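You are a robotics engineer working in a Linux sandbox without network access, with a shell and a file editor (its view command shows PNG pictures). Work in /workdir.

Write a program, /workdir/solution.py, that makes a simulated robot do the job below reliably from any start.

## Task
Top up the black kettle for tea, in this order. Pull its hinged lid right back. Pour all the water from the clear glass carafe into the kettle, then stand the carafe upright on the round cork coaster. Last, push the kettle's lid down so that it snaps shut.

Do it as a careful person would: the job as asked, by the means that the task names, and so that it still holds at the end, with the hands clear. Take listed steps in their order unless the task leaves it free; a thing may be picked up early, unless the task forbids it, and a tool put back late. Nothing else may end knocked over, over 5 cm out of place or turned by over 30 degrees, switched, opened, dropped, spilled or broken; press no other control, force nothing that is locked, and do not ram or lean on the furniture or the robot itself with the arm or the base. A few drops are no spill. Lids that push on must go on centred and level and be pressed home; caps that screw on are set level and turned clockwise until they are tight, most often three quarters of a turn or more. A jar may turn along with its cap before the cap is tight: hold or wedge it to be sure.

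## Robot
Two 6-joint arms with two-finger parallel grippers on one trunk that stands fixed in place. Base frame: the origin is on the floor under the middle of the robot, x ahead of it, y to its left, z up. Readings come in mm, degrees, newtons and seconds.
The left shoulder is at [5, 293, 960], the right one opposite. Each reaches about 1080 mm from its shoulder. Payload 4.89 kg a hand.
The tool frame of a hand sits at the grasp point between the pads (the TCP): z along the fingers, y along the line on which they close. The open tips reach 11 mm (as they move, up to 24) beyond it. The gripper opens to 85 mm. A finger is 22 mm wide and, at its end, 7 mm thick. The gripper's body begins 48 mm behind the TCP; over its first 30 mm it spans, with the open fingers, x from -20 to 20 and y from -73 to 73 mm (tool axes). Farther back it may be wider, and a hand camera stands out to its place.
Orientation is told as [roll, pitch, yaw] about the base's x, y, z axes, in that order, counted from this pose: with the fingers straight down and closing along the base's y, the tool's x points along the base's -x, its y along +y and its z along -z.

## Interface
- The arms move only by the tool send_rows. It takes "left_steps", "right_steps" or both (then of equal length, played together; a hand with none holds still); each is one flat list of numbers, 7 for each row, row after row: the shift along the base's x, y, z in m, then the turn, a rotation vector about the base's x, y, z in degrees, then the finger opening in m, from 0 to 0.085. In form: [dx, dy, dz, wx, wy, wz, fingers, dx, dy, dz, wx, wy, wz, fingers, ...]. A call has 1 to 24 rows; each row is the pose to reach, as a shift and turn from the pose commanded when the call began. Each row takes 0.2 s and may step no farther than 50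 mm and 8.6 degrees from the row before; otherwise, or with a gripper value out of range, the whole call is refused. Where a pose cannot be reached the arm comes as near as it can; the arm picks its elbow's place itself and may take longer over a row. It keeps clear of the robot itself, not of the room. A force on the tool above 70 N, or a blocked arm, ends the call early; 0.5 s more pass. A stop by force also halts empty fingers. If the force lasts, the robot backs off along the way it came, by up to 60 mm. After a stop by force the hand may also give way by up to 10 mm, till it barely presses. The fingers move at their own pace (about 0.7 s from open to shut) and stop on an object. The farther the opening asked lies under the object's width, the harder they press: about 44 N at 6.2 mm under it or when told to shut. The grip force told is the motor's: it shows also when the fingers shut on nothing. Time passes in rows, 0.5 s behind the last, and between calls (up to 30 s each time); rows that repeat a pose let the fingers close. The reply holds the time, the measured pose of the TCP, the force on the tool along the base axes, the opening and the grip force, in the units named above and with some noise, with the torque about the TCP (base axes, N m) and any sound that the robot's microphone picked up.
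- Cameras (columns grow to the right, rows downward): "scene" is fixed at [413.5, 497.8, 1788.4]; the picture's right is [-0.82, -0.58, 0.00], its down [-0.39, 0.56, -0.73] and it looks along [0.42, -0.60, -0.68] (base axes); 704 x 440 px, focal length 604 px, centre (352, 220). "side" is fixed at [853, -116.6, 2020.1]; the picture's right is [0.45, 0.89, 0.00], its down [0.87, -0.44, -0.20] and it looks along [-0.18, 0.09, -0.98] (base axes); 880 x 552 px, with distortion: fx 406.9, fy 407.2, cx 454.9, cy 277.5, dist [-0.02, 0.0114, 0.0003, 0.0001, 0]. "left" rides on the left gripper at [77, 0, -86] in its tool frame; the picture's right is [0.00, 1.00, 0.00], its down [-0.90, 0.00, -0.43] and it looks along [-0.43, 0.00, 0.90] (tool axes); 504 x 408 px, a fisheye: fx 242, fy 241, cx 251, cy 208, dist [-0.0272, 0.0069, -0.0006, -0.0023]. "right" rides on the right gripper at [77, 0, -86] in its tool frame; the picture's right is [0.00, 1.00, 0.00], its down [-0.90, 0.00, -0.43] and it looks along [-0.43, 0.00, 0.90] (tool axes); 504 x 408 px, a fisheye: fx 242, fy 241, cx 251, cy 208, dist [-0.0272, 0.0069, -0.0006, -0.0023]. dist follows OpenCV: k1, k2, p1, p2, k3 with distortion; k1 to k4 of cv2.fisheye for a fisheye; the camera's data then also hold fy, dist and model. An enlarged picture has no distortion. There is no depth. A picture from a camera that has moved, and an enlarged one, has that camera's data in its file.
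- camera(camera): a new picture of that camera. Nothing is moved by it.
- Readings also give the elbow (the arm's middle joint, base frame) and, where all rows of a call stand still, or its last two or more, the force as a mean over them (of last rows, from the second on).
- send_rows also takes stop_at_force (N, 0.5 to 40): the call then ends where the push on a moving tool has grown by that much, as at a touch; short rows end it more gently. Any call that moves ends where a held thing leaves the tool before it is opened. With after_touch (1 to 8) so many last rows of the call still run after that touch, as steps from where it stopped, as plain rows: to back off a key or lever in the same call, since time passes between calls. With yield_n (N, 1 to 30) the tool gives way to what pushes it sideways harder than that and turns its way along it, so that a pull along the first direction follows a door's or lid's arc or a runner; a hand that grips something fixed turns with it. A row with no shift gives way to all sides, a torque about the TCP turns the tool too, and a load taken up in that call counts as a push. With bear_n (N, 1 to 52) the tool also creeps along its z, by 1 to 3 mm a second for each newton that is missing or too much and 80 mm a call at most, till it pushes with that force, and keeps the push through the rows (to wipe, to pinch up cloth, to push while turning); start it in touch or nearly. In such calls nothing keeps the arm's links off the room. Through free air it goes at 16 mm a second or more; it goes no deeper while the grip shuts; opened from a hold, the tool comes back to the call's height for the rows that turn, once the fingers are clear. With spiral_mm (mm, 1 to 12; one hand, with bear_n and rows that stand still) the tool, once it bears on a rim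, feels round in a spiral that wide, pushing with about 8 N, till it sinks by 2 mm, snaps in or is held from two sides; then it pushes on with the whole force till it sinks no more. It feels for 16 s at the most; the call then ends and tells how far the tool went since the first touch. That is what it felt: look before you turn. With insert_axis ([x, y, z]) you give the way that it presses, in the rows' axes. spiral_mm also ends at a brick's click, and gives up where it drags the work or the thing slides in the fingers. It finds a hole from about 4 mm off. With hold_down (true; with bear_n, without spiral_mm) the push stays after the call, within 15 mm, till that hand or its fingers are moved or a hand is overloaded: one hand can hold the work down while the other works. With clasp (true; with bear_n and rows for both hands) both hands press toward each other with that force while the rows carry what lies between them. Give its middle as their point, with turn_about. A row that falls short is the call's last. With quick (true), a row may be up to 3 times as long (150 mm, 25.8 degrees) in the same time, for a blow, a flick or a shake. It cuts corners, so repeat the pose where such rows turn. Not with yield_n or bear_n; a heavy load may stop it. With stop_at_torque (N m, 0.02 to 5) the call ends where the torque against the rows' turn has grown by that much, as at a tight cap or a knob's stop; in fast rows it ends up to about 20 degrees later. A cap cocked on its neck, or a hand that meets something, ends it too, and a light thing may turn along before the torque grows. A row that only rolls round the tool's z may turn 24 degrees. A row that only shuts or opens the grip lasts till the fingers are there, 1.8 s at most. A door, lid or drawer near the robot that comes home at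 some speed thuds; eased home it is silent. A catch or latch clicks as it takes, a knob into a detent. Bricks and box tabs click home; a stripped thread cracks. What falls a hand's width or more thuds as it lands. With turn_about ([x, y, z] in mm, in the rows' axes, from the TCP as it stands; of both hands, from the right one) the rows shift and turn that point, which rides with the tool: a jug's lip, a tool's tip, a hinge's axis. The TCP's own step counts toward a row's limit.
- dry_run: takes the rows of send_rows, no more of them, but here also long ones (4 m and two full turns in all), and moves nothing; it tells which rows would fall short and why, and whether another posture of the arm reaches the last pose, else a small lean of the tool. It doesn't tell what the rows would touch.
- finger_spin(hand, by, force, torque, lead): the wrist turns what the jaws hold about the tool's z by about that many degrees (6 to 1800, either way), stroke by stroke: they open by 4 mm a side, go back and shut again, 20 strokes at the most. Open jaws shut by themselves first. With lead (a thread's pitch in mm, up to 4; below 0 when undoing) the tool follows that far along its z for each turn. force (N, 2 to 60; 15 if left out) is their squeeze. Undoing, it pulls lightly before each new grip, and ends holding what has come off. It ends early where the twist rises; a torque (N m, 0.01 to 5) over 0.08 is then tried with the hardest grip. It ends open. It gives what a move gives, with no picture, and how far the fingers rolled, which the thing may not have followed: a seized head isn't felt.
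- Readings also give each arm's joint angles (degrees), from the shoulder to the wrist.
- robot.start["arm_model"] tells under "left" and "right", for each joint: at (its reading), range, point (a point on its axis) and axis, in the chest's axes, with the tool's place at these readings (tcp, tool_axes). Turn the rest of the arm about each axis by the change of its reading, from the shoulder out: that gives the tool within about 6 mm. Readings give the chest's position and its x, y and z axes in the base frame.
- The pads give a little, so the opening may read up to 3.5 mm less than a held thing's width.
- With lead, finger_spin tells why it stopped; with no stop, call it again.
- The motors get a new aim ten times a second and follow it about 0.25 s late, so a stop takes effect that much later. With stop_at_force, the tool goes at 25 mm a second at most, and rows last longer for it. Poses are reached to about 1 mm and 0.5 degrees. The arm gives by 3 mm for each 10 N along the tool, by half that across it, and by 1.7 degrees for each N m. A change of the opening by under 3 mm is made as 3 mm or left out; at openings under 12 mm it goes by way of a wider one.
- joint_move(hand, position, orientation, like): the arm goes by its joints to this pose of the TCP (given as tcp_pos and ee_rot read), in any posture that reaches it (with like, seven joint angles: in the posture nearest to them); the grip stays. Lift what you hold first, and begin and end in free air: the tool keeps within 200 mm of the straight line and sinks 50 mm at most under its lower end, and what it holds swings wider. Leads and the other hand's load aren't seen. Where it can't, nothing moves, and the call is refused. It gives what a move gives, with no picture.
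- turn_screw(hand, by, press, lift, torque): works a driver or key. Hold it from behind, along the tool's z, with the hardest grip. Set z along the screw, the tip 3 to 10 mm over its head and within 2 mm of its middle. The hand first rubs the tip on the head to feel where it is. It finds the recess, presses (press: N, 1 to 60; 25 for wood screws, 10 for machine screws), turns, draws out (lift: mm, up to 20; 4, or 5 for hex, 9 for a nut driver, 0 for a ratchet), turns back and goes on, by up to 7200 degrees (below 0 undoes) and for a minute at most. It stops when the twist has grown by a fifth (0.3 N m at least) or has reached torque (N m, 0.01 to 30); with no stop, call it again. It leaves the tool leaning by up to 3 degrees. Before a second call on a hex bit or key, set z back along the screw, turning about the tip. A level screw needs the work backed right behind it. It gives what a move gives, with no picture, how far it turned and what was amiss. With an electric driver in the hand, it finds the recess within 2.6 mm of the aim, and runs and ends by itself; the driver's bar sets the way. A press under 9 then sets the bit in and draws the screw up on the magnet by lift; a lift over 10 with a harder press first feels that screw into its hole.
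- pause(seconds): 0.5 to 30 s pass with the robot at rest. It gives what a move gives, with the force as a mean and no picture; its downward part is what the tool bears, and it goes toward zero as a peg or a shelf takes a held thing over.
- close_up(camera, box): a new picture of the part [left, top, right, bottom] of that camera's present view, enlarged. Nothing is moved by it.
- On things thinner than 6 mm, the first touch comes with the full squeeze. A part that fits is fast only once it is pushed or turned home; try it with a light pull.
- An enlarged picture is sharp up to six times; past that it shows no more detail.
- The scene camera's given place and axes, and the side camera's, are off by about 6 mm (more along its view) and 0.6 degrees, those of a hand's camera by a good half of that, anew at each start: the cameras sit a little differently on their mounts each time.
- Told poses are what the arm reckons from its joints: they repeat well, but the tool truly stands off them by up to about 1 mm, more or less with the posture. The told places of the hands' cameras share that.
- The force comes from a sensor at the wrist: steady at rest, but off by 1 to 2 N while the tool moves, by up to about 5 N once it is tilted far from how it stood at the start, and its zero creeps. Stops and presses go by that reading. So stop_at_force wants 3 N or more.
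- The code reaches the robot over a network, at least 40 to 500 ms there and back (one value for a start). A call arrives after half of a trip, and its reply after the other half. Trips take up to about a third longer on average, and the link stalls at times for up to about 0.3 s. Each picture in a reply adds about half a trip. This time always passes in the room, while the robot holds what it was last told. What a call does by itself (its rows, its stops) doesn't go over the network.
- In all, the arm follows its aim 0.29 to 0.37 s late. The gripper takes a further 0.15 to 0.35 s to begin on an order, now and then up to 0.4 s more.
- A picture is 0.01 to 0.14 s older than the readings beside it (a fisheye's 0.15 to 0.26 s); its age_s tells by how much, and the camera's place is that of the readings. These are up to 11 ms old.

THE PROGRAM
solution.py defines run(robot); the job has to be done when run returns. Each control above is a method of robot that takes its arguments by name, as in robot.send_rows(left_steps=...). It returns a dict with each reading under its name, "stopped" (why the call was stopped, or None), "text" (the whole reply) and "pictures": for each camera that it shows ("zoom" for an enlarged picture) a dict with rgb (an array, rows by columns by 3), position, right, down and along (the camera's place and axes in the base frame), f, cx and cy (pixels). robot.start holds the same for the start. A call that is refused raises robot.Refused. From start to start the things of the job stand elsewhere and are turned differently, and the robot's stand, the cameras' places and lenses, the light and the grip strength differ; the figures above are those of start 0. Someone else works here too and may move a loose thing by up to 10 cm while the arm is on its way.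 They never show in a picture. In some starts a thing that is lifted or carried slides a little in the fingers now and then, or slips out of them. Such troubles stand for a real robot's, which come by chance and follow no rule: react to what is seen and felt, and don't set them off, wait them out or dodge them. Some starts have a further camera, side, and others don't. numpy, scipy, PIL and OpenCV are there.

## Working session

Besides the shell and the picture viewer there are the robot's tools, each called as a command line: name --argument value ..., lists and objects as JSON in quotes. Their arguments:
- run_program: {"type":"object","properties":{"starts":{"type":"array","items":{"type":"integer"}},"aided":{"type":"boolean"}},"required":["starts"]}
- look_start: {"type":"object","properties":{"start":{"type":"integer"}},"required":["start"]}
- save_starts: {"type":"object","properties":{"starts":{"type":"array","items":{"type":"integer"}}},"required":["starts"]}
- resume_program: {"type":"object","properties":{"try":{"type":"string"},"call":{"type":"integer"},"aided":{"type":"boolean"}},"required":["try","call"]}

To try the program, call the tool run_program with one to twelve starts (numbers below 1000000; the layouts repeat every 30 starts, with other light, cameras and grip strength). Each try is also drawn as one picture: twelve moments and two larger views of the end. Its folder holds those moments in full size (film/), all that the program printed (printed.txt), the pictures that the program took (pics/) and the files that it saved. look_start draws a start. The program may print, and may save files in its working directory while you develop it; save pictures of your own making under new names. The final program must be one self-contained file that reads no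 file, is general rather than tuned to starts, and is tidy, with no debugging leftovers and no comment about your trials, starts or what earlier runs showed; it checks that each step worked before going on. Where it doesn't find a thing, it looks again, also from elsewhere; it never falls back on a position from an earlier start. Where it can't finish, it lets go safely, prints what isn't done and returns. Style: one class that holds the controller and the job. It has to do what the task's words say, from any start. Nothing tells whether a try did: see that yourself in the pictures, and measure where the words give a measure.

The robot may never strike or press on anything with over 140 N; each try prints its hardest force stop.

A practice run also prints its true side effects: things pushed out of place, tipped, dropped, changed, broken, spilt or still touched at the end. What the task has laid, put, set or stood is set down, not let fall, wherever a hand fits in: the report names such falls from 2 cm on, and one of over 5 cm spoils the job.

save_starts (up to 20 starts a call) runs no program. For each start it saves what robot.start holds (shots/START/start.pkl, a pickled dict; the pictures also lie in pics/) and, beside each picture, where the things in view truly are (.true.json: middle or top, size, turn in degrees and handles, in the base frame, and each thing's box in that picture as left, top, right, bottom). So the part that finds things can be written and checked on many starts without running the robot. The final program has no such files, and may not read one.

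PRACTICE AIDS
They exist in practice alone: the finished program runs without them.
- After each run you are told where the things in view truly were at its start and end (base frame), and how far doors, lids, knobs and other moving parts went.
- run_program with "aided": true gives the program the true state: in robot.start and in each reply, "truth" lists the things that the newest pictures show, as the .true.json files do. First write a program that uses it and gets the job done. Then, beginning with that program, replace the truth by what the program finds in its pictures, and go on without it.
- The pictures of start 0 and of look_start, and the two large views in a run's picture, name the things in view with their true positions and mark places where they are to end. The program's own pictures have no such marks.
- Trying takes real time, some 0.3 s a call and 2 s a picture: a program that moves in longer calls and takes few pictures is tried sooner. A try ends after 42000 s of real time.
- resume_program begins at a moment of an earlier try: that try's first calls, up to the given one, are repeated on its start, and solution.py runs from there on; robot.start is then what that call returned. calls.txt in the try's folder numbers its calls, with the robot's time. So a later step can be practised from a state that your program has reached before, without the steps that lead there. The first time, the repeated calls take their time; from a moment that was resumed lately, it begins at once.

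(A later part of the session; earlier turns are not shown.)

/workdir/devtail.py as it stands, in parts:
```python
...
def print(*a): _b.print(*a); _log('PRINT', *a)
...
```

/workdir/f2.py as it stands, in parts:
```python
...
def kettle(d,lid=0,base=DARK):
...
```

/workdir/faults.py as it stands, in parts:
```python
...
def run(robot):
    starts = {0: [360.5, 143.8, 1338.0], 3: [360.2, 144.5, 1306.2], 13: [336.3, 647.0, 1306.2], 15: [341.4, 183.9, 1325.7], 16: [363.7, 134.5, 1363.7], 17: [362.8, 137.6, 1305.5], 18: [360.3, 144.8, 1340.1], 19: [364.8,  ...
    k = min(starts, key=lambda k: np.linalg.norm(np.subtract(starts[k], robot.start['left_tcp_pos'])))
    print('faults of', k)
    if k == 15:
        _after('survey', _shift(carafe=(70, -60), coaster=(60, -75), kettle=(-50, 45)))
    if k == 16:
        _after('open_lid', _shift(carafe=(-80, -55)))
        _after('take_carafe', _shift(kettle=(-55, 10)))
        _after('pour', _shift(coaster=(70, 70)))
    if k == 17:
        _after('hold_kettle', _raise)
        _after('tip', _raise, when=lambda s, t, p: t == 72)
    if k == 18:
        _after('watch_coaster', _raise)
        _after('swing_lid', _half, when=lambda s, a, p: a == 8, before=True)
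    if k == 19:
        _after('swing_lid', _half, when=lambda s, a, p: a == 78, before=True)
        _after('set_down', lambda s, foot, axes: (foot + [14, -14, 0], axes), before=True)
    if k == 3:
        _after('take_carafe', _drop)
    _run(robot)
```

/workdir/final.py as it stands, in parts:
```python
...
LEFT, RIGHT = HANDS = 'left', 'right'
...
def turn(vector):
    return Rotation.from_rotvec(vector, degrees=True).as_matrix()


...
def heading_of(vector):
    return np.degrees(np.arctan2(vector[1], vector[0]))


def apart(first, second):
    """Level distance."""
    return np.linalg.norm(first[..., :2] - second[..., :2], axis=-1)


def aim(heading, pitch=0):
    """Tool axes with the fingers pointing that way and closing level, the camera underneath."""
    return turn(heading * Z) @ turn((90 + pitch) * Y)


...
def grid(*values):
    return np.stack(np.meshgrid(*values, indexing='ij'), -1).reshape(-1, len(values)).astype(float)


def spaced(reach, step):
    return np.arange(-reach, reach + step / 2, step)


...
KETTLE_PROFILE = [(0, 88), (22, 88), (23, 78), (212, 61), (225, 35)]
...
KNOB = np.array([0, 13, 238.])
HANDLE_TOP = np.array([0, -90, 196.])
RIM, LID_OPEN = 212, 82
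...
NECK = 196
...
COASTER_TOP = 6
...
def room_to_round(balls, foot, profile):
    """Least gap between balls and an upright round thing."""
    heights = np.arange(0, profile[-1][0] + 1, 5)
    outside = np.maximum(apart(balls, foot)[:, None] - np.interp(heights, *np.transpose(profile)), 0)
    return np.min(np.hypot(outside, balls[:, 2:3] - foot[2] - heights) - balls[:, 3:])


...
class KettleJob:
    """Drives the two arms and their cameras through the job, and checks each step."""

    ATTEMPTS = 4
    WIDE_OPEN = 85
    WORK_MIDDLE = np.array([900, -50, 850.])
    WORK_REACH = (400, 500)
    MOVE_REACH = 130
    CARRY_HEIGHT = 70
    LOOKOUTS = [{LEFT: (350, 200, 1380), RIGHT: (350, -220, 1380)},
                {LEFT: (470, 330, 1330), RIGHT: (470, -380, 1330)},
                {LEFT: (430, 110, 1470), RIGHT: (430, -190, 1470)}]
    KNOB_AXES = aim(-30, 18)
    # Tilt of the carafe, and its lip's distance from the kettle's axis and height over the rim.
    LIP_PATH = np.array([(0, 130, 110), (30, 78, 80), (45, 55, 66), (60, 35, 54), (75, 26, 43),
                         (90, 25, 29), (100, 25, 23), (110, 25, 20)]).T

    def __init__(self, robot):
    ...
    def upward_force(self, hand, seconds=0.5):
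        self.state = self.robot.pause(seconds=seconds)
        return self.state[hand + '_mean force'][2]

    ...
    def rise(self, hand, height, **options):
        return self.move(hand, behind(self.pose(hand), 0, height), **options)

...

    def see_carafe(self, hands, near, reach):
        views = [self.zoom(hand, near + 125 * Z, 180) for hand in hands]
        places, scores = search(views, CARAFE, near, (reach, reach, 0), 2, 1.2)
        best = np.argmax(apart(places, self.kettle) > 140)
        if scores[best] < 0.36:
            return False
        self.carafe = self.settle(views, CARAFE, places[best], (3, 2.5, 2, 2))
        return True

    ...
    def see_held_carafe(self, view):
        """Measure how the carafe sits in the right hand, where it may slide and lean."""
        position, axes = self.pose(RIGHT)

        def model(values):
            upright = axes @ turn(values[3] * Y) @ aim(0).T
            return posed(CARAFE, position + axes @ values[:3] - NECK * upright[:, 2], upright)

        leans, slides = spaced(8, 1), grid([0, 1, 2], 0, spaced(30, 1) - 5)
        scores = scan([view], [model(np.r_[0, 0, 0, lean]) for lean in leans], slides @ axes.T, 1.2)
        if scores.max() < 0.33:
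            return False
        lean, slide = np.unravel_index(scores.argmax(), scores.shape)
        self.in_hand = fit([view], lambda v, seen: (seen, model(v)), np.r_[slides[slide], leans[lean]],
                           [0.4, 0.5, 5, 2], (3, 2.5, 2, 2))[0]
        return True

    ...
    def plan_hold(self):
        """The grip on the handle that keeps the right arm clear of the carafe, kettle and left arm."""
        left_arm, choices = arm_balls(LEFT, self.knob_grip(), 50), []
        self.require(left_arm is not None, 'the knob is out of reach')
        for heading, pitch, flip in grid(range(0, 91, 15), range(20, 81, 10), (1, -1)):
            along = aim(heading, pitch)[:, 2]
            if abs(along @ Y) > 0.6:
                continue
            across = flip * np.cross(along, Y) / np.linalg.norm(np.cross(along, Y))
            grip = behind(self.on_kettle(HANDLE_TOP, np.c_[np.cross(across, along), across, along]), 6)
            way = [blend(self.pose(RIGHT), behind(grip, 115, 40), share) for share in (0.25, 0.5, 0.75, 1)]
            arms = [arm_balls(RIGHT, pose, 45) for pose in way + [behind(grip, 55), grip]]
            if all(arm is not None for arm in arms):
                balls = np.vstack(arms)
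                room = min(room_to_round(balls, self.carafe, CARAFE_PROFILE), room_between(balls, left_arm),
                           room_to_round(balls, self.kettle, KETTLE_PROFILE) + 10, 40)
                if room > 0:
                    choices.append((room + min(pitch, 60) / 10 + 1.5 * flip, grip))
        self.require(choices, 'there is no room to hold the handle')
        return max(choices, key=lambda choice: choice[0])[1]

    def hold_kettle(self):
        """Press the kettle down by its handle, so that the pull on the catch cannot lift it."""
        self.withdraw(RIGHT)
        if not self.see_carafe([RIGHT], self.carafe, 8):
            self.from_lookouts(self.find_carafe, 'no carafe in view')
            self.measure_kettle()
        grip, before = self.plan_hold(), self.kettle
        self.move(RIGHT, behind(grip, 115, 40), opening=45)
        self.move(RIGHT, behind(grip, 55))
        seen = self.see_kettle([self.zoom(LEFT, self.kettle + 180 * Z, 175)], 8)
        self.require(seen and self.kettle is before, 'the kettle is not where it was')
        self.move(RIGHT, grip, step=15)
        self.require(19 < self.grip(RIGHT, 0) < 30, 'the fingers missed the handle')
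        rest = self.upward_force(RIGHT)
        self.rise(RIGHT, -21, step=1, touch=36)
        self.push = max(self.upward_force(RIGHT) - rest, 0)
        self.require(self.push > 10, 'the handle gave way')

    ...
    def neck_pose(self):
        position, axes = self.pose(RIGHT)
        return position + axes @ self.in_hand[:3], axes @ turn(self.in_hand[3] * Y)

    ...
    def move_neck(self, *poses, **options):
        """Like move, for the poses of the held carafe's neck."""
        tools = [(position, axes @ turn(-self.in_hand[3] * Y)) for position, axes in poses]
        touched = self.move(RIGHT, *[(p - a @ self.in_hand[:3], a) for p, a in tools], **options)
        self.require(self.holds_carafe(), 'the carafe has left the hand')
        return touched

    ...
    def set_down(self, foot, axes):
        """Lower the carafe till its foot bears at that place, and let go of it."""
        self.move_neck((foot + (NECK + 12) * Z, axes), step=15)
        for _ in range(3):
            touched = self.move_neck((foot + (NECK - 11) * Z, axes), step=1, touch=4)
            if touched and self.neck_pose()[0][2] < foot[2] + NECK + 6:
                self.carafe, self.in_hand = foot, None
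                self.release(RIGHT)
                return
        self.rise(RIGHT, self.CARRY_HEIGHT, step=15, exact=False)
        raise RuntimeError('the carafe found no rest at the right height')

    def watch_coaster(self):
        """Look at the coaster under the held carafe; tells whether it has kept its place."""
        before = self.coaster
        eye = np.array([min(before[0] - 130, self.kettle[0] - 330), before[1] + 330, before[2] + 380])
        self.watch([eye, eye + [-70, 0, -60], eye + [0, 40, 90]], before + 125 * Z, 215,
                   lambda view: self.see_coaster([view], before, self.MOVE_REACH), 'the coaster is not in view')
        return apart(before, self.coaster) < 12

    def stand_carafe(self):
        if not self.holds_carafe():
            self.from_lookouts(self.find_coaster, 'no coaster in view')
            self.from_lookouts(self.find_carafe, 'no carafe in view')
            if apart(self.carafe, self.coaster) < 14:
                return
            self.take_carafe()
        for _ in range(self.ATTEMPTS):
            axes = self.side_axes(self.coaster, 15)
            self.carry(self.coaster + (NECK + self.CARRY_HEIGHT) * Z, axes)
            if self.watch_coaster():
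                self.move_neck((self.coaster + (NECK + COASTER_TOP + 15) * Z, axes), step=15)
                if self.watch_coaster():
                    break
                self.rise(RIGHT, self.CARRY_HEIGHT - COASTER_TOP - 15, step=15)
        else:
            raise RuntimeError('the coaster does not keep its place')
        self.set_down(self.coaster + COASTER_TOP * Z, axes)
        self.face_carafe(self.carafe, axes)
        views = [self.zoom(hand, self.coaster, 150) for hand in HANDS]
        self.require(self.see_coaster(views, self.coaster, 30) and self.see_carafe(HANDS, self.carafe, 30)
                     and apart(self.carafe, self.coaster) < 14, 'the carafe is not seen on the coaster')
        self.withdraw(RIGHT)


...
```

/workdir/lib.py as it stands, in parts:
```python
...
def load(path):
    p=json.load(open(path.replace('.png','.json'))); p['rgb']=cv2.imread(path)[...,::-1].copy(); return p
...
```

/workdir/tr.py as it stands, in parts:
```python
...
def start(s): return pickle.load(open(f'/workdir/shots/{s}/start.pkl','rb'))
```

```bash
cd /workdir && cp final.py final_v1.py && python - <<'EOF'
s=open('final.py').read()
def rep(a,b):
    global s
    assert s.count(a)==1, (s.count(a), a)
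    s=s.replace(a,b)
rep("HANDLE_TOP = np.array([0, -90, 196.])","HANDLE_TOP = np.array([0, -87, 195.5])")
rep('''        """The grip on the handle that keeps the right arm clear of the carafe, kettle and left arm."""
''','''        """Choose the grip on the handle's top bar.

        The right arm has to keep clear of the carafe, the kettle and the left arm. The firmest grip
        has one finger over the bar and one under it.
        """
''')
rep('''        for heading, pitch, flip in grid(range(0, 91, 15), range(20, 81, 10), (1, -1)):
            along = aim(heading, pitch)[:, 2]
            if abs(along @ Y) > 0.6:
                continue
''','''        for heading, pitch, flip in grid((0, 8, 15, 22, 30, 45, 60, 75, 90), range(0, 81, 10), (1, -1)):
            along = aim(heading, pitch)[:, 2]
            if along @ Y > 0.4 + pitch / 250:
                continue
''')
rep('''                           room_to_round(balls, self.kettle, KETTLE_PROFILE) + 10, 40)
                if room > 0:
                    choices.append((room + min(pitch, 60) / 10 + 1.5 * flip, grip))
''','''                           room_to_round(balls, self.kettle, KETTLE_PROFILE) + 10)
                if room > 0:
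                    merit = np.interp(room, (0, 22, 35), (0, 22, 25)) + 12 * abs(across @ Z) - 8 * along @ Y
                    choices.append((merit + flip, grip))
''')
rep("self.rise(RIGHT, -21, step=1, touch=36)","self.rise(RIGHT, -18, step=1, touch=38)")
# carafe on the coaster
rep('''    def see_carafe(self, hands, near, reach):
        views''','''    def see_carafe(self, hands, near, reach):
        near = np.r_[near[:2], self.kettle[2] + COASTER_TOP * (apart(near, self.coaster) < 50)]
        views''')
# sag
rep("leans, slides = spaced(8, 1), grid([0, 1, 2], 0, spaced(30, 1) - 5)","leans, slides = spaced(12, 1), grid(range(0, 17, 2), 0, spaced(30, 1.5) - 5)")
rep("[0.4, 0.5, 5, 2], (3, 2.5, 2, 2))[0]","[1, 0.5, 5, 2], (3, 2.5, 2, 2))[0]")
rep("where it may slide and lean.","where it may sag, slide and lean.")
rep('''        self.move_neck((foot + (NECK + 12) * Z, axes), step=15)
        for _ in range(3):
            touched = self.move_neck((foot + (NECK - 11) * Z, axes), step=1, touch=4)
            if touched and self.neck_pose()[0][2] < foot[2] + NECK + 6:
                self.carafe, self.in_hand = foot, None
''','''        self.move_neck((foot + (NECK + self.HOVER_HEIGHT) * Z, axes), step=15)
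        hanging = self.upward_force(RIGHT)
        for _ in range(6):
            if not self.move_neck((foot + (NECK - 25) * Z, axes), step=1.2, touch=4):
                break
            self.rise(RIGHT, -3, step=1, exact=False)
            if self.upward_force(RIGHT) - hanging > 2:
                self.carafe, self.in_hand = foot, None
''')
rep("raise RuntimeError('the carafe found no rest at the right height')","raise RuntimeError('the carafe found no rest')")
rep("    CARRY_HEIGHT = 70\n","    CARRY_HEIGHT, HOVER_HEIGHT = 70, 22\n")
rep("self.move_neck((self.coaster + (NECK + COASTER_TOP + 15) * Z, axes), step=15)","self.move_neck((self.coaster + (NECK + COASTER_TOP + self.HOVER_HEIGHT) * Z, axes), step=15)")
rep("self.rise(RIGHT, self.CARRY_HEIGHT - COASTER_TOP - 15, step=15)","self.rise(RIGHT, self.CARRY_HEIGHT - COASTER_TOP - self.HOVER_HEIGHT, step=15)")
rep('''        return apart(before, self.coaster) < 12

    def stand''','''        if apart(before, self.coaster) < 6:
            self.coaster = before
        return apart(before, self.coaster) < 12

    def stand''')
open('final.py','w').write(s)
EOF
export OMP_NUM_THREADS=1 OPENBLAS_NUM_THREADS=1; cat > t13.py <<'EOF'
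import json, glob, numpy as np, pickle, time
from final import *
np.set_printoptions(precision=0, suppress=True, linewidth=220)
class R:
    Refused = Exception
for s in range(20):
    R.start = pickle.load(open(f'shots/{s}/start.pkl', 'rb'))
    T = {}
    for f in glob.glob(f'shots/{s}/pics/*.true.json'):
        d = json.load(open(f))
        for t in (d if isinstance(d, list) else d.get('things', [])): T[t['name']] = t
    j = KettleJob(R)
    j.heading = T['kettle']['yaw'] + 90
    j.kettle = np.array(T['kettle lid']['pivot']) + turn(Z * j.heading) @ [0, 62, -215]; j.lid = 0
    j.carafe = np.r_[T['carafe']['centre'][:2], 845]
    eye = np.array(j.LOOKOUTS[0][RIGHT]); sight = j.WORK_MIDDLE - eye
    ax = aim(heading_of(sight), np.degrees(np.arctan2(-sight[2], np.hypot(*sight[:2]))) + 8); P = (eye - ax @ j.lens[RIGHT]['eye'], ax)
    j.pose = lambda h: P
    t = time.time(); g = j.plan_hold(); a = g[1][:, 2]
    print(s, j.kettle[:2], (j.carafe - j.kettle)[:2], 'heading %.0f pitch %.0f camera y %.1f' % (heading_of(a), -np.degrees(np.arcsin(a[2])), g[1][1, 0]), '%.1fs' % (time.time() - t))
EOF
python t13.py; grep -h -A3 'r .*[Ss]top\|r .*touch\|r .*push' runs/011_start12/log.txt runs/012_start15/log.txt | cut -c1-200 | head -20
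```

```text
0 [950. 138.] [ 110. -366.] heading 8 pitch -0 camera y 1.0 0.5s
1 [900.  88.] [ 162. -254.] heading 8 pitch -0 camera y 1.0 0.4s
2 [850. 138.] [  65. -262.] heading 8 pitch -0 camera y 1.0 0.4s
3 [850.  88.] [  11. -347.] heading 8 pitch -0 camera y 1.0 0.3s
4 [850.  88.] [ -14. -336.] heading 8 pitch -0 camera y 1.0 0.6s
5 [950. 188.] [  64. -234.] heading 8 pitch -0 camera y 1.0 0.5s
6 [950. 138.] [  84. -342.] heading 8 pitch -0 camera y 1.0 0.3s
7 [900.  88.] [ 155. -351.] heading 8 pitch -0 camera y 1.0 0.3s
8 [900. 138.] [-115. -211.] heading 45 pitch 60 camera y 0.9 0.3s
9 [900.  88.] [ 100. -247.] heading 8 pitch -0 camera y 1.0 0.4s
10 [900.  88.] [  83. -270.] heading 8 pitch -0 camera y 1.0 0.3s
11 [950. 138.] [ -97. -246.] heading 15 pitch 10 camera y 1.0 0.3s
12 [900. 138.] [  26. -248.] heading 8 pitch -0 camera y 1.0 0.4s
13 [950. 188.] [ -32. -259.] heading 8 pitch -0 camera y 1.0 0.3s
14 [950. 138.] [-227. -310.] heading 45 pitch 50 camera y 0.9 0.3s
15 [900. 188.] [  85. -296.] heading 8 pitch -0 camera y 1.0 0.3s
16 [850.  88.] [ -24. -252.] heading 8 pitch -0 camera y 1.0 0.6s
17 [900.  88.] [ -97. -254.] heading 15 pitch 10 camera y 1.0 0.6s
18 [900.  88.] [ -75. -334.] heading 8 pitch -0 camera y 1.0 0.6s
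19 [950. 138.] [  66. -266.] heading 8 pitch -0 camera y 1.0 0.5s
    232.8 r 23 [621.9, -201.0, 1049.2] F [0.6, 1.5, -7.1] w 55.1 lid 81.9 stopped in row 14 (right hand): the force on the tool changed by as much as was asked; the 
    235.1 r 3 [621.6, -200.2, 1049.2] F [1.1, 1.3, -2.5] w 84.7 lid 81.9  
    237.1 r 4 [573.2, -236.1, 1053.6] F [0.8, 1.3, -3.5] w 84.7 lid 81.9  
set_down   K[-0.6 -0.  -0.3] yaw0.3 lid-0.9 O[ 0.8 -2. ] C[-1.2 -0. ] 0.0s
--
    208.2 r 23 [673.2, -110.0, 1049.0] F [1.4, 1.5, -4.1] w 56.1 lid 81.9 stopped in row 13 (right hand): the force on the tool changed by as much as was asked; the 
    211.0 r 3 [673.1, -110.0, 1049.0] F [1.0, 2.2, 0.2] w 85.3 lid 81.9  
    212.8 r 5 [628.7, -150.1, 1049.3] F [0.3, 0.9, -0.7] w 85.3 lid 81.9  
set_down   K[ 0.1 -0.2 -1.5] yaw0.2 lid-0.6 O[ 2.2 -4.5] C[-0.8  1.5] 0.0s
```

```bash
cd /workdir && export OMP_NUM_THREADS=1 OPENBLAS_NUM_THREADS=1; cat > t14.py <<'EOF'
import json, glob, numpy as np
for s in range(20):
    T = {}
    for f in glob.glob(f'shots/{s}/pics/*.true.json'):
        d = json.load(open(f))
        for t in (d if isinstance(d, list) else d.get('things', [])): T[t['name'], tuple(t['centre'])] = t
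    out = []
    for (n, c), t in T.items():
        if 450 < c[0] < 1050 and -650 < c[1] < 520 and c[2] > 845 and 'kettle' not in n and 'crumb' not in n:
            out.append(f"{n[:14]}({c[0]:.0f},{c[1]:.0f},h{c[2] + t['size'][2] / 2 - 845:.0f})" if 'size' in t else f'{n}{c}')
    print(s, ' '.join(sorted(out)))
EOF
python t14.py | cut -c1-330
```

```text
0 coaster(760,-207,h6)
1 coaster(609,-224,h6)
2 carafe(915,-124,h250) coaster(573,-178,h6)
3 carafe(861,-259,h250) coaster(599,-241,h6)
4 carafe(836,-248,h250) coaster(757,-100,h6)
5 carafe(1014,-46,h250) coaster(761,-104,h6)
6 carafe(1034,-204,h250) coaster(741,-158,h6)
7 coaster(623,-284,h6)
8 carafe(785,-73,h250) coaster(642,-160,h6)
9 carafe(1000,-159,h250) coaster(700,-268,h6)
10 carafe(983,-182,h250) coaster(657,-244,h6)
11 carafe(853,-108,h250) coaster(698,-175,h6)
12 carafe(926,-110,h250) coaster(623,-198,h6)
13 carafe(918,-71,h250) coaster(749,-154,h6)
14 carafe(723,-172,h250) coaster(955,-234,h6)
15 carafe(985,-108,h250) coaster(673,-104,h6)
16 carafe(826,-164,h250) coaster(659,-243,h6)
17 carafe(803,-166,h250) coaster(643,-181,h6)
18 carafe(825,-246,h250) coaster(663,-161,h6)
19 carafe(1016,-128,h250) coaster(706,-238,h6)
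```

```bash
cd /workdir && export OMP_NUM_THREADS=1 OPENBLAS_NUM_THREADS=1; cat > t15.py <<'EOF'
import pickle, numpy as np, cv2, json, glob
tiles = []
for s in range(20):
    st = pickle.load(open(f'shots/{s}/start.pkl', 'rb')); p = st['pictures']['scene']
    A = np.array([p['right'], p['down'], p['along']])
    pts = np.array([(x, y, z) for x in (540, 1100) for y in (-450, 420) for z in (845, 1000)])
    l = (pts - p['position']) @ A.T; uv = np.array([p['cx'], p['cy']]) + p['f'] * l[:, :2] / l[:, 2:]
    lo = np.maximum(uv.min(0), 0).astype(int); hi = uv.max(0).astype(int)
    im = cv2.resize(np.ascontiguousarray(p['rgb'][lo[1]:hi[1], lo[0]:hi[0]]), (390, 290), interpolation=cv2.INTER_CUBIC)
    cv2.putText(im, str(s), (5, 22), 0, 0.8, (255, 255, 0), 2); tiles.append(im)
im = np.vstack([np.hstack(tiles[r * 5:r * 5 + 5]) for r in range(4)])
cv2.imwrite('view/clutter.png', im[..., ::-1])
EOF
python t15.py
```

```text
(no output)
```

View /workdir/view/clutter.png

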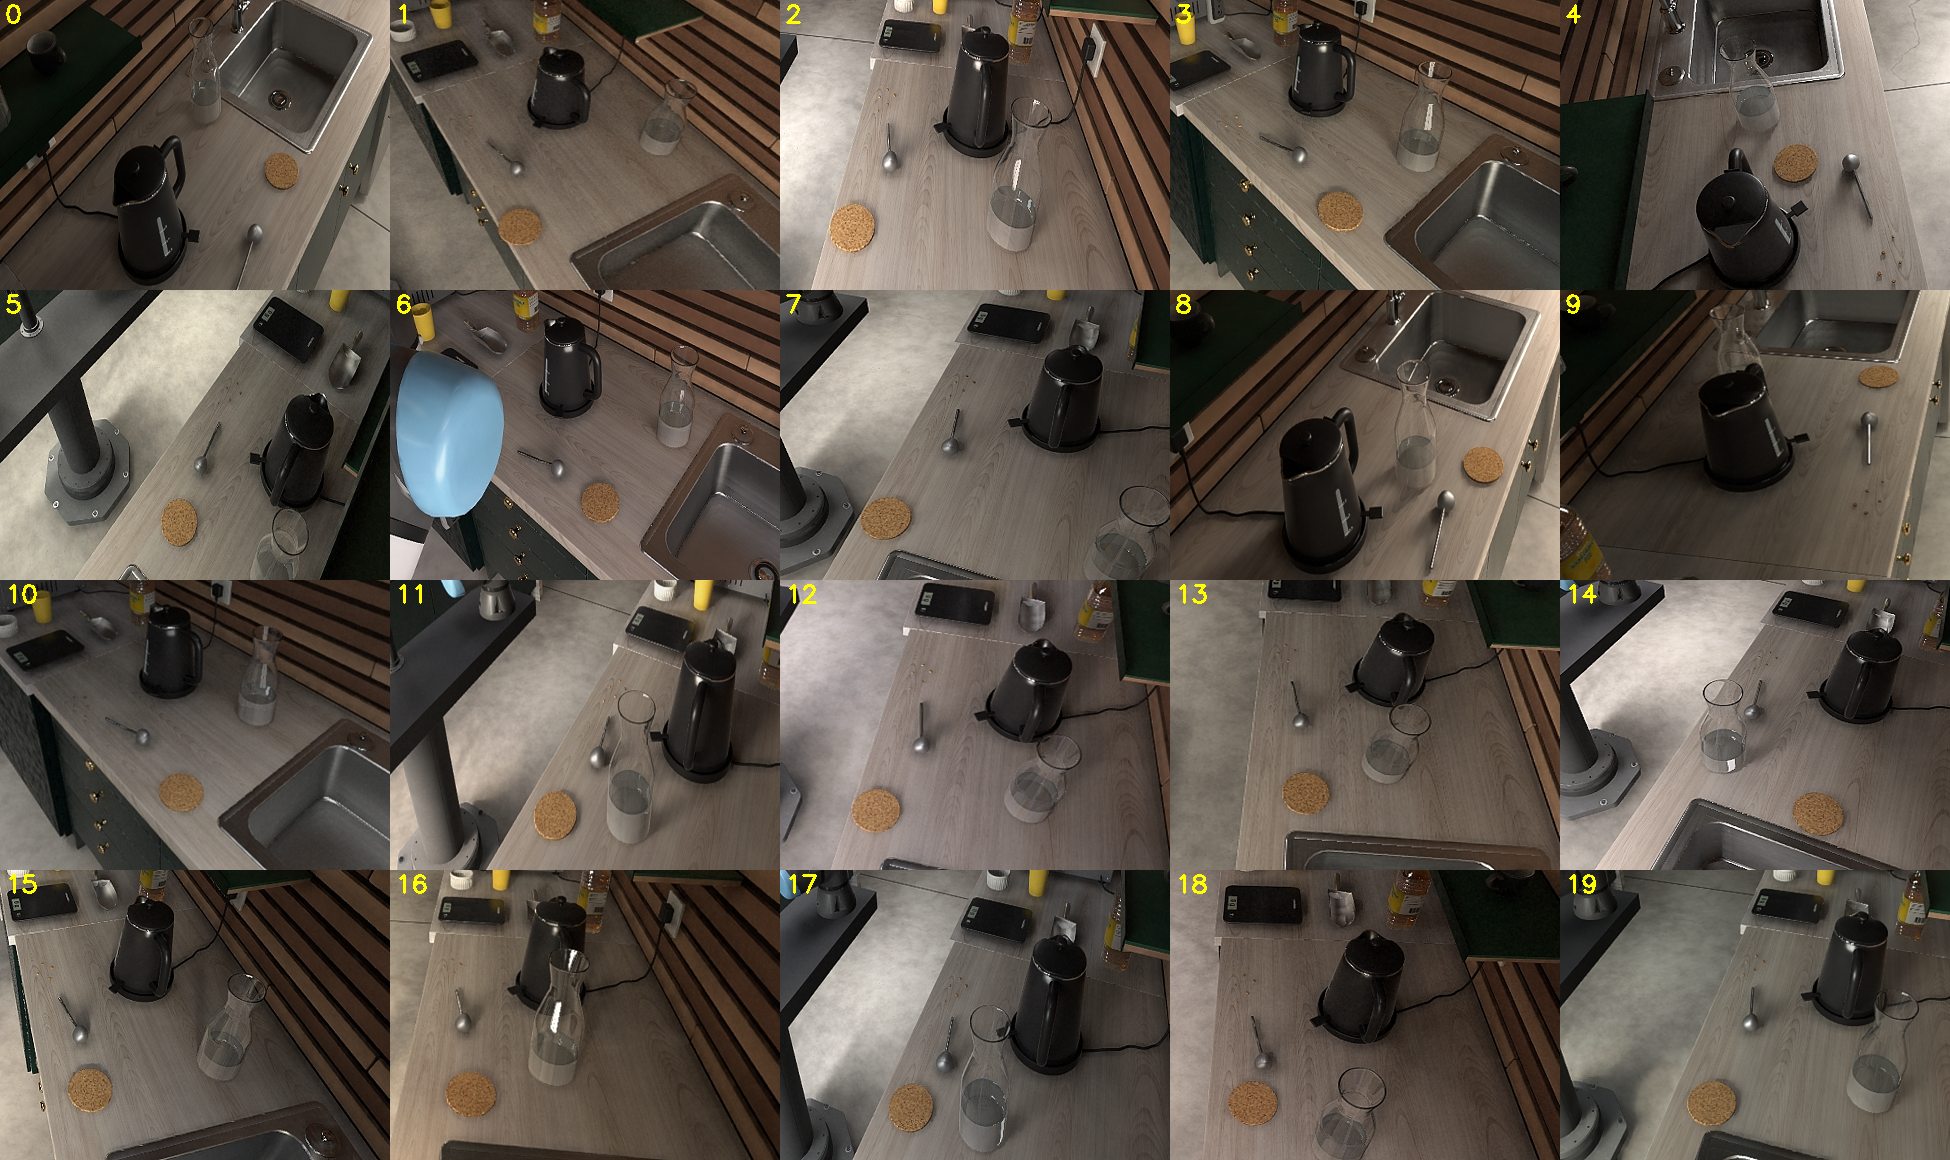

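```bash
cd /workdir && export OMP_NUM_THREADS=1 OPENBLAS_NUM_THREADS=1 && sed -i 's/grid((0, 8, 15, 22, 30, 45, 60, 75, 90), range(0, 81, 10), (1, -1))/grid(range(0, 91, 9), range(10, 81, 10), (1, -1))/' final.py && python t13.py && python - <<'EOF'
s=open('/workdir/faults.py').read()
s=s.replace("""    print('faults of', k)
""","""    if np.linalg.norm(np.subtract(starts[k], robot.start['left_tcp_pos'])) > 0.8: k = None
    print('faults of', k)
""")
open('/workdir/faults.py','w').write(s)
EOF
cat final.py devtail.py faults.py > solution.py
```

```text
0 [950. 138.] [ 110. -366.] heading 18 pitch 10 camera y 1.0 0.5s
1 [900.  88.] [ 162. -254.] heading 18 pitch 10 camera y 1.0 0.3s
2 [850. 138.] [  65. -262.] heading 18 pitch 10 camera y 1.0 0.5s
3 [850.  88.] [  11. -347.] heading 18 pitch 10 camera y 1.0 0.6s
4 [850.  88.] [ -14. -336.] heading 18 pitch 10 camera y 1.0 0.6s
5 [950. 188.] [  64. -234.] heading 18 pitch 10 camera y 1.0 0.4s
6 [950. 138.] [  84. -342.] heading 18 pitch 10 camera y 1.0 0.3s
7 [900.  88.] [ 155. -351.] heading 18 pitch 10 camera y 1.0 0.3s
8 [900. 138.] [-115. -211.] heading 45 pitch 60 camera y 0.9 0.3s
9 [900.  88.] [ 100. -247.] heading 18 pitch 10 camera y 1.0 0.3s
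10 [900.  88.] [  83. -270.] heading 18 pitch 10 camera y 1.0 0.3s
11 [950. 138.] [ -97. -246.] heading 18 pitch 10 camera y 1.0 0.2s
12 [900. 138.] [  26. -248.] heading 18 pitch 10 camera y 1.0 0.3s
13 [950. 188.] [ -32. -259.] heading 18 pitch 10 camera y 1.0 0.2s
14 [950. 138.] [-227. -310.] heading 18 pitch 50 camera y -1.0 0.2s
15 [900. 188.] [  85. -296.] heading 18 pitch 10 camera y 1.0 0.3s
16 [850.  88.] [ -24. -252.] heading 18 pitch 10 camera y 1.0 0.3s
17 [900.  88.] [ -97. -254.] heading 18 pitch 10 camera y 1.0 0.4s
18 [900.  88.] [ -75. -334.] heading 18 pitch 10 camera y 1.0 0.5s
19 [950. 138.] [  66. -266.] heading 18 pitch 10 camera y 1.0 0.4s
```

run_program --starts '[17,18,19,49,38,41,44,43]' --aided true

```text
start 17: the program ran to its end; ended at 360 s after 209 calls; force stops 0; side effects: none; picture: runs/016_start17/film.png
truly, at the start (base frame, mm): kettle lid middle [901.0, 85.0, 1060.0], turned to -0.0 degrees (shut 0.0, open 82.0); carafe middle [803.0, -166.0, 970.0], turned -149.0 degrees; kettle middle [900.0, 57.0, 959.0], turned -90.0 degrees; coaster middle [643.0, -181.0, 848.0], turned 178.0 degrees
truly, at the end (base frame, mm): kettle lid middle [905.0, 82.0, 1060.0], turned to -0.0 degrees (shut 0.0, open 82.0); carafe middle [648.0, -189.0, 976.0], turned -131.0 degrees; kettle middle [902.0, 54.0, 959.0], turned -94.0 degrees; coaster middle [643.0, -181.0, 848.0], turned 178.0 degrees
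truly, parts that move: kettle lid turns from 0 (shut) to 82 (open) degrees: -0 at the start, -0 to 81.8 on the way, -0 at the end; kettle switch turns from 0 (shut) to 14 (open) degrees: 0 at the start, 0 to 0 on the way, 0 at the end; kitchen scale tare button slides from 0 (shut) to 2 (open) mm: -0 at the start, -0 to -0 on the way, -0 at the end; top sink counter drawer slides from 0 (shut) to 485 (open) mm: 0 at the start, 0 to 0 on the way, 0 at the end
faults of 17
FAULT after hold_kettle
Could not open the lid: injected
FAULT after tip
Could not pour the water: injected
MOVED carafe [806.0, -170.0, 972.0] [811.0, -176.0, 970.0] 0
Done: the water is in the kettle, the carafe is on the coaster and the lid is shut.

start 18: the program ran to its end; ended at 341 s after 192 calls; force stops 0; side effects: none; picture: runs/016_start18/film.png
truly, at the start (base frame, mm): kettle lid middle [901.0, 85.0, 1060.0], turned to -0.0 degrees (shut 0.0, open 82.0); carafe middle [825.0, -246.0, 970.0], turned 110.0 degrees; kettle middle [900.0, 57.0, 959.0], turned -90.0 degrees; coaster middle [663.0, -161.0, 848.0], turned 4.0 degrees
truly, at the end (base frame, mm): kettle lid middle [901.0, 82.0, 1060.0], turned to -0.0 degrees (shut 0.0, open 82.0); carafe middle [665.0, -160.0, 976.0], turned 139.0 degrees; kettle middle [901.0, 54.0, 959.0], turned -90.0 degrees; coaster middle [663.0, -161.0, 848.0], turned 4.0 degrees
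truly, parts that move: kettle lid turns from 0 (shut) to 82 (open) degrees: -0 at the start, -0 to 81.8 on the way, -0 at the end; kettle switch turns from 0 (shut) to 14 (open) degrees: 0 at the start, 0 to 0 on the way, 0 at the end; kitchen scale tare button slides from 0 (shut) to 2 (open) mm: -0 at the start, -0 to -0 on the way, -0 at the end; top sink counter drawer slides from 0 (shut) to 485 (open) mm: 0 at the start, 0 to 0 on the way, 0 at the end; tap spout turns from 0 (shut) to 60 (open) degrees: 0 at the start, 0 to 0 on the way, 0 at the end
faults of 18
FAULT after watch_coaster
Could not stand the carafe on the coaster: injected
FAULT before swing_lid
Could not shut the lid: injected mid swing
Done: the water is in the kettle, the carafe is on the coaster and the lid is shut.

start 19: the program ran to its end; ended at 357 s after 238 calls; force stops 0; side effects: none; picture: runs/016_start19/film.png
truly, at the start (base frame, mm): kettle lid middle [951.0, 135.0, 1060.0], turned to -0.0 degrees (shut 0.0, open 82.0); carafe middle [1016.0, -128.0, 970.0], turned 105.0 degrees; kettle middle [950.0, 107.0, 959.0], turned -90.0 degrees; coaster middle [706.0, -238.0, 848.0], turned -167.0 degrees
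truly, at the end (base frame, mm): kettle lid middle [956.0, 133.0, 1060.0], turned to -0.0 degrees (shut 0.0, open 82.0); carafe middle [704.0, -240.0, 976.0], turned 127.0 degrees; kettle middle [954.0, 105.0, 959.0], turned -93.0 degrees; coaster middle [706.0, -238.0, 848.0], turned -167.0 degrees
truly, parts that move: kettle lid turns from 0 (shut) to 82 (open) degrees: -0 at the start, -0 to 81.9 on the way, -0 at the end; kettle switch turns from 0 (shut) to 14 (open) degrees: 0 at the start, 0 to 0 on the way, 0 at the end; kitchen scale tare button slides from 0 (shut) to 2 (open) mm: -0 at the start, -0 to -0 on the way, -0 at the end; top sink counter drawer slides from 0 (shut) to 485 (open) mm: 0 at the start, 0 to 0 on the way, 0 at the end; tap spout turns from 0 (shut) to 60 (open) degrees: 0 at the start, 0 to 0 on the way, 0 at the end
faults of 19
FAULT before swing_lid
Could not open the lid: injected mid swing
FAULT before set_down
Could not stand the carafe on the coaster: the carafe is not seen on the coaster
Could not stand the carafe on the coaster: the carafe is not seen on the coaster
Done: the water is in the kettle, the carafe is on the coaster and the lid is shut.

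start 49: the program ran to its end; ended at 343 s after 191 calls; force stops 0; side effects: none; picture: runs/016_start49/film.png
truly, at the start (base frame, mm): kettle lid middle [951.0, 135.0, 1060.0], turned to -0.0 degrees (shut 0.0, open 82.0); carafe middle [1016.0, -128.0, 970.0], turned 105.0 degrees; kettle middle [950.0, 107.0, 959.0], turned -90.0 degrees; coaster middle [706.0, -238.0, 848.0], turned -167.0 degrees
truly, at the end (base frame, mm): kettle lid middle [952.0, 134.0, 1060.0], turned to -0.0 degrees (shut 0.0, open 82.0); carafe middle [707.0, -238.0, 976.0], turned 109.0 degrees; kettle middle [951.0, 106.0, 959.0], turned -92.0 degrees; coaster middle [706.0, -238.0, 848.0], turned -167.0 degrees
truly, parts that move: kettle lid turns from 0 (shut) to 82 (open) degrees: -0 at the start, -0 to 82 on the way, -0 at the end; kettle switch turns from 0 (shut) to 14 (open) degrees: 0 at the start, 0 to 0 on the way, 0 at the end; kitchen scale tare button slides from 0 (shut) to 2 (open) mm: -0 at the start, -0 to -0 on the way, -0 at the end; top sink counter drawer slides from 0 (shut) to 485 (open) mm: 0 at the start, 0 to 0 on the way, 0 at the end; tap spout turns from 0 (shut) to 60 (open) degrees: 0 at the start, 0 to 0 on the way, 0 at the end
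faults of None
Could not pour the water: the lid is no longer open
MOVED carafe [1017.0, -132.0, 972.0] [1018.0, -138.0, 970.0] 0
Done: the water is in the kettle, the carafe is on the coaster and the lid is shut.

start 38: the program ran to its end; ended at 243 s after 142 calls; force stops 0; side effects: none; picture: runs/016_start38/film.png
truly, at the start (base frame, mm): kettle lid middle [901.0, 135.0, 1060.0], turned to -0.0 degrees (shut 0.0, open 82.0); carafe middle [785.0, -73.0, 970.0], turned -172.0 degrees; kettle middle [900.0, 107.0, 959.0], turned -90.0 degrees; coaster middle [642.0, -160.0, 848.0], turned -100.0 degrees
truly, at the end (base frame, mm): kettle lid middle [906.0, 133.0, 1060.0], turned to -0.0 degrees (shut 0.0, open 82.0); carafe middle [646.0, -169.0, 976.0], turned -156.0 degrees; kettle middle [905.0, 105.0, 959.0], turned -91.0 degrees; coaster middle [642.0, -160.0, 848.0], turned -100.0 degrees
truly, parts that move: kettle lid turns from 0 (shut) to 82 (open) degrees: -0 at the start, -0 to 82 on the way, -0 at the end; kettle switch turns from 0 (shut) to 14 (open) degrees: 0 at the start, 0 to 0 on the way, 0 at the end; kitchen scale tare button slides from 0 (shut) to 2 (open) mm: -0 at the start, -0 to -0 on the way, -0 at the end; top sink counter drawer slides from 0 (shut) to 485 (open) mm: 0 at the start, 0 to 0 on the way, 0 at the end
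faults of None
MOVED carafe [643.0, -164.0, 978.0] [646.0, -169.0, 976.0] 0
Done: the water is in the kettle, the carafe is on the coaster and the lid is shut.

start 41: the program ran to its end; ended at 230 s after 144 calls; force stops 0; side effects: none; picture: runs/016_start41/film.png
truly, at the start (base frame, mm): kettle lid middle [951.0, 135.0, 1060.0], turned to -0.0 degrees (shut 0.0, open 82.0); carafe middle [853.0, -108.0, 970.0], turned 81.0 degrees; kettle middle [950.0, 107.0, 959.0], turned -90.0 degrees; coaster middle [698.0, -175.0, 848.0], turned 11.0 degrees
truly, at the end (base frame, mm): kettle lid middle [954.0, 132.0, 1060.0], turned to -0.0 degrees (shut 0.0, open 82.0); carafe middle [700.0, -176.0, 976.0], turned 92.0 degrees; kettle middle [952.0, 104.0, 959.0], turned -91.0 degrees; coaster middle [698.0, -175.0, 848.0], turned 11.0 degrees
truly, parts that move: kettle lid turns from 0 (shut) to 82 (open) degrees: -0 at the start, -0 to 82 on the way, -0 at the end; kettle switch turns from 0 (shut) to 14 (open) degrees: 0 at the start, 0 to 0 on the way, 0 at the end; kitchen scale tare button slides from 0 (shut) to 2 (open) mm: -0 at the start, -0 to -0 on the way, -0 at the end; top sink counter drawer slides from 0 (shut) to 485 (open) mm: 0 at the start, 0 to 0 on the way, 0 at the end
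faults of None
Done: the water is in the kettle, the carafe is on the coaster and the lid is shut.

start 44: the program ran to its end; ended at 263 s after 142 calls; force stops 0; side effects: none; picture: runs/016_start44/film.png
truly, at the start (base frame, mm): kettle lid middle [951.0, 135.0, 1060.0], turned to -0.0 degrees (shut 0.0, open 82.0); carafe middle [723.0, -172.0, 970.0], turned 164.0 degrees; kettle middle [950.0, 107.0, 959.0], turned -90.0 degrees; coaster middle [955.0, -234.0, 848.0], turned -167.0 degrees
truly, at the end (base frame, mm): kettle lid middle [954.0, 133.0, 1060.0], turned to -0.0 degrees (shut 0.0, open 82.0); carafe middle [955.0, -235.0, 976.0], turned 171.0 degrees; kettle middle [953.0, 105.0, 959.0], turned -91.0 degrees; coaster middle [955.0, -234.0, 848.0], turned -167.0 degrees
truly, parts that move: kettle lid turns from 0 (shut) to 82 (open) degrees: -0 at the start, -0 to 81.8 on the way, -0 at the end; kettle switch turns from 0 (shut) to 14 (open) degrees: 0 at the start, 0 to 0 on the way, 0 at the end; kitchen scale tare button slides from 0 (shut) to 2 (open) mm: -0 at the start, -0 to -0 on the way, -0 at the end; top sink counter drawer slides from 0 (shut) to 485 (open) mm: 0 at the start, 0 to 0 on the way, 0 at the end; tap spout turns from 0 (shut) to 60 (open) degrees: 0 at the start, 0 to 0 on the way, 0 at the end
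faults of None
Done: the water is in the kettle, the carafe is on the coaster and the lid is shut.

start 43: the program ran to its end; ended at 265 s after 142 calls; force stops 0; side effects: none; picture: runs/016_start43/film.png
truly, at the start (base frame, mm): kettle lid middle [951.0, 185.0, 1060.0], turned to -0.0 degrees (shut 0.0, open 82.0); carafe middle [918.0, -71.0, 970.0], turned -118.0 degrees; kettle middle [950.0, 157.0, 959.0], turned -90.0 degrees; coaster middle [749.0, -154.0, 848.0], turned 48.0 degrees
truly, at the end (base frame, mm): kettle lid middle [952.0, 182.0, 1060.0], turned to -0.0 degrees (shut 0.0, open 82.0); carafe middle [750.0, -152.0, 976.0], turned -109.0 degrees; kettle middle [951.0, 154.0, 959.0], turned -91.0 degrees; coaster middle [749.0, -154.0, 848.0], turned 48.0 degrees
truly, parts that move: kettle lid turns from 0 (shut) to 82 (open) degrees: -0 at the start, -0 to 81.8 on the way, -0 at the end; kettle switch turns from 0 (shut) to 14 (open) degrees: 0 at the start, 0 to 0 on the way, 0 at the end; kitchen scale tare button slides from 0 (shut) to 2 (open) mm: -0 at the start, -0 to -0 on the way, -0 at the end; top sink counter drawer slides from 0 (shut) to 485 (open) mm: 0 at the start, 0 to 0 on the way, 0 at the end
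faults of None
Done: the water is in the kettle, the carafe is on the coaster and the lid is shut.
```

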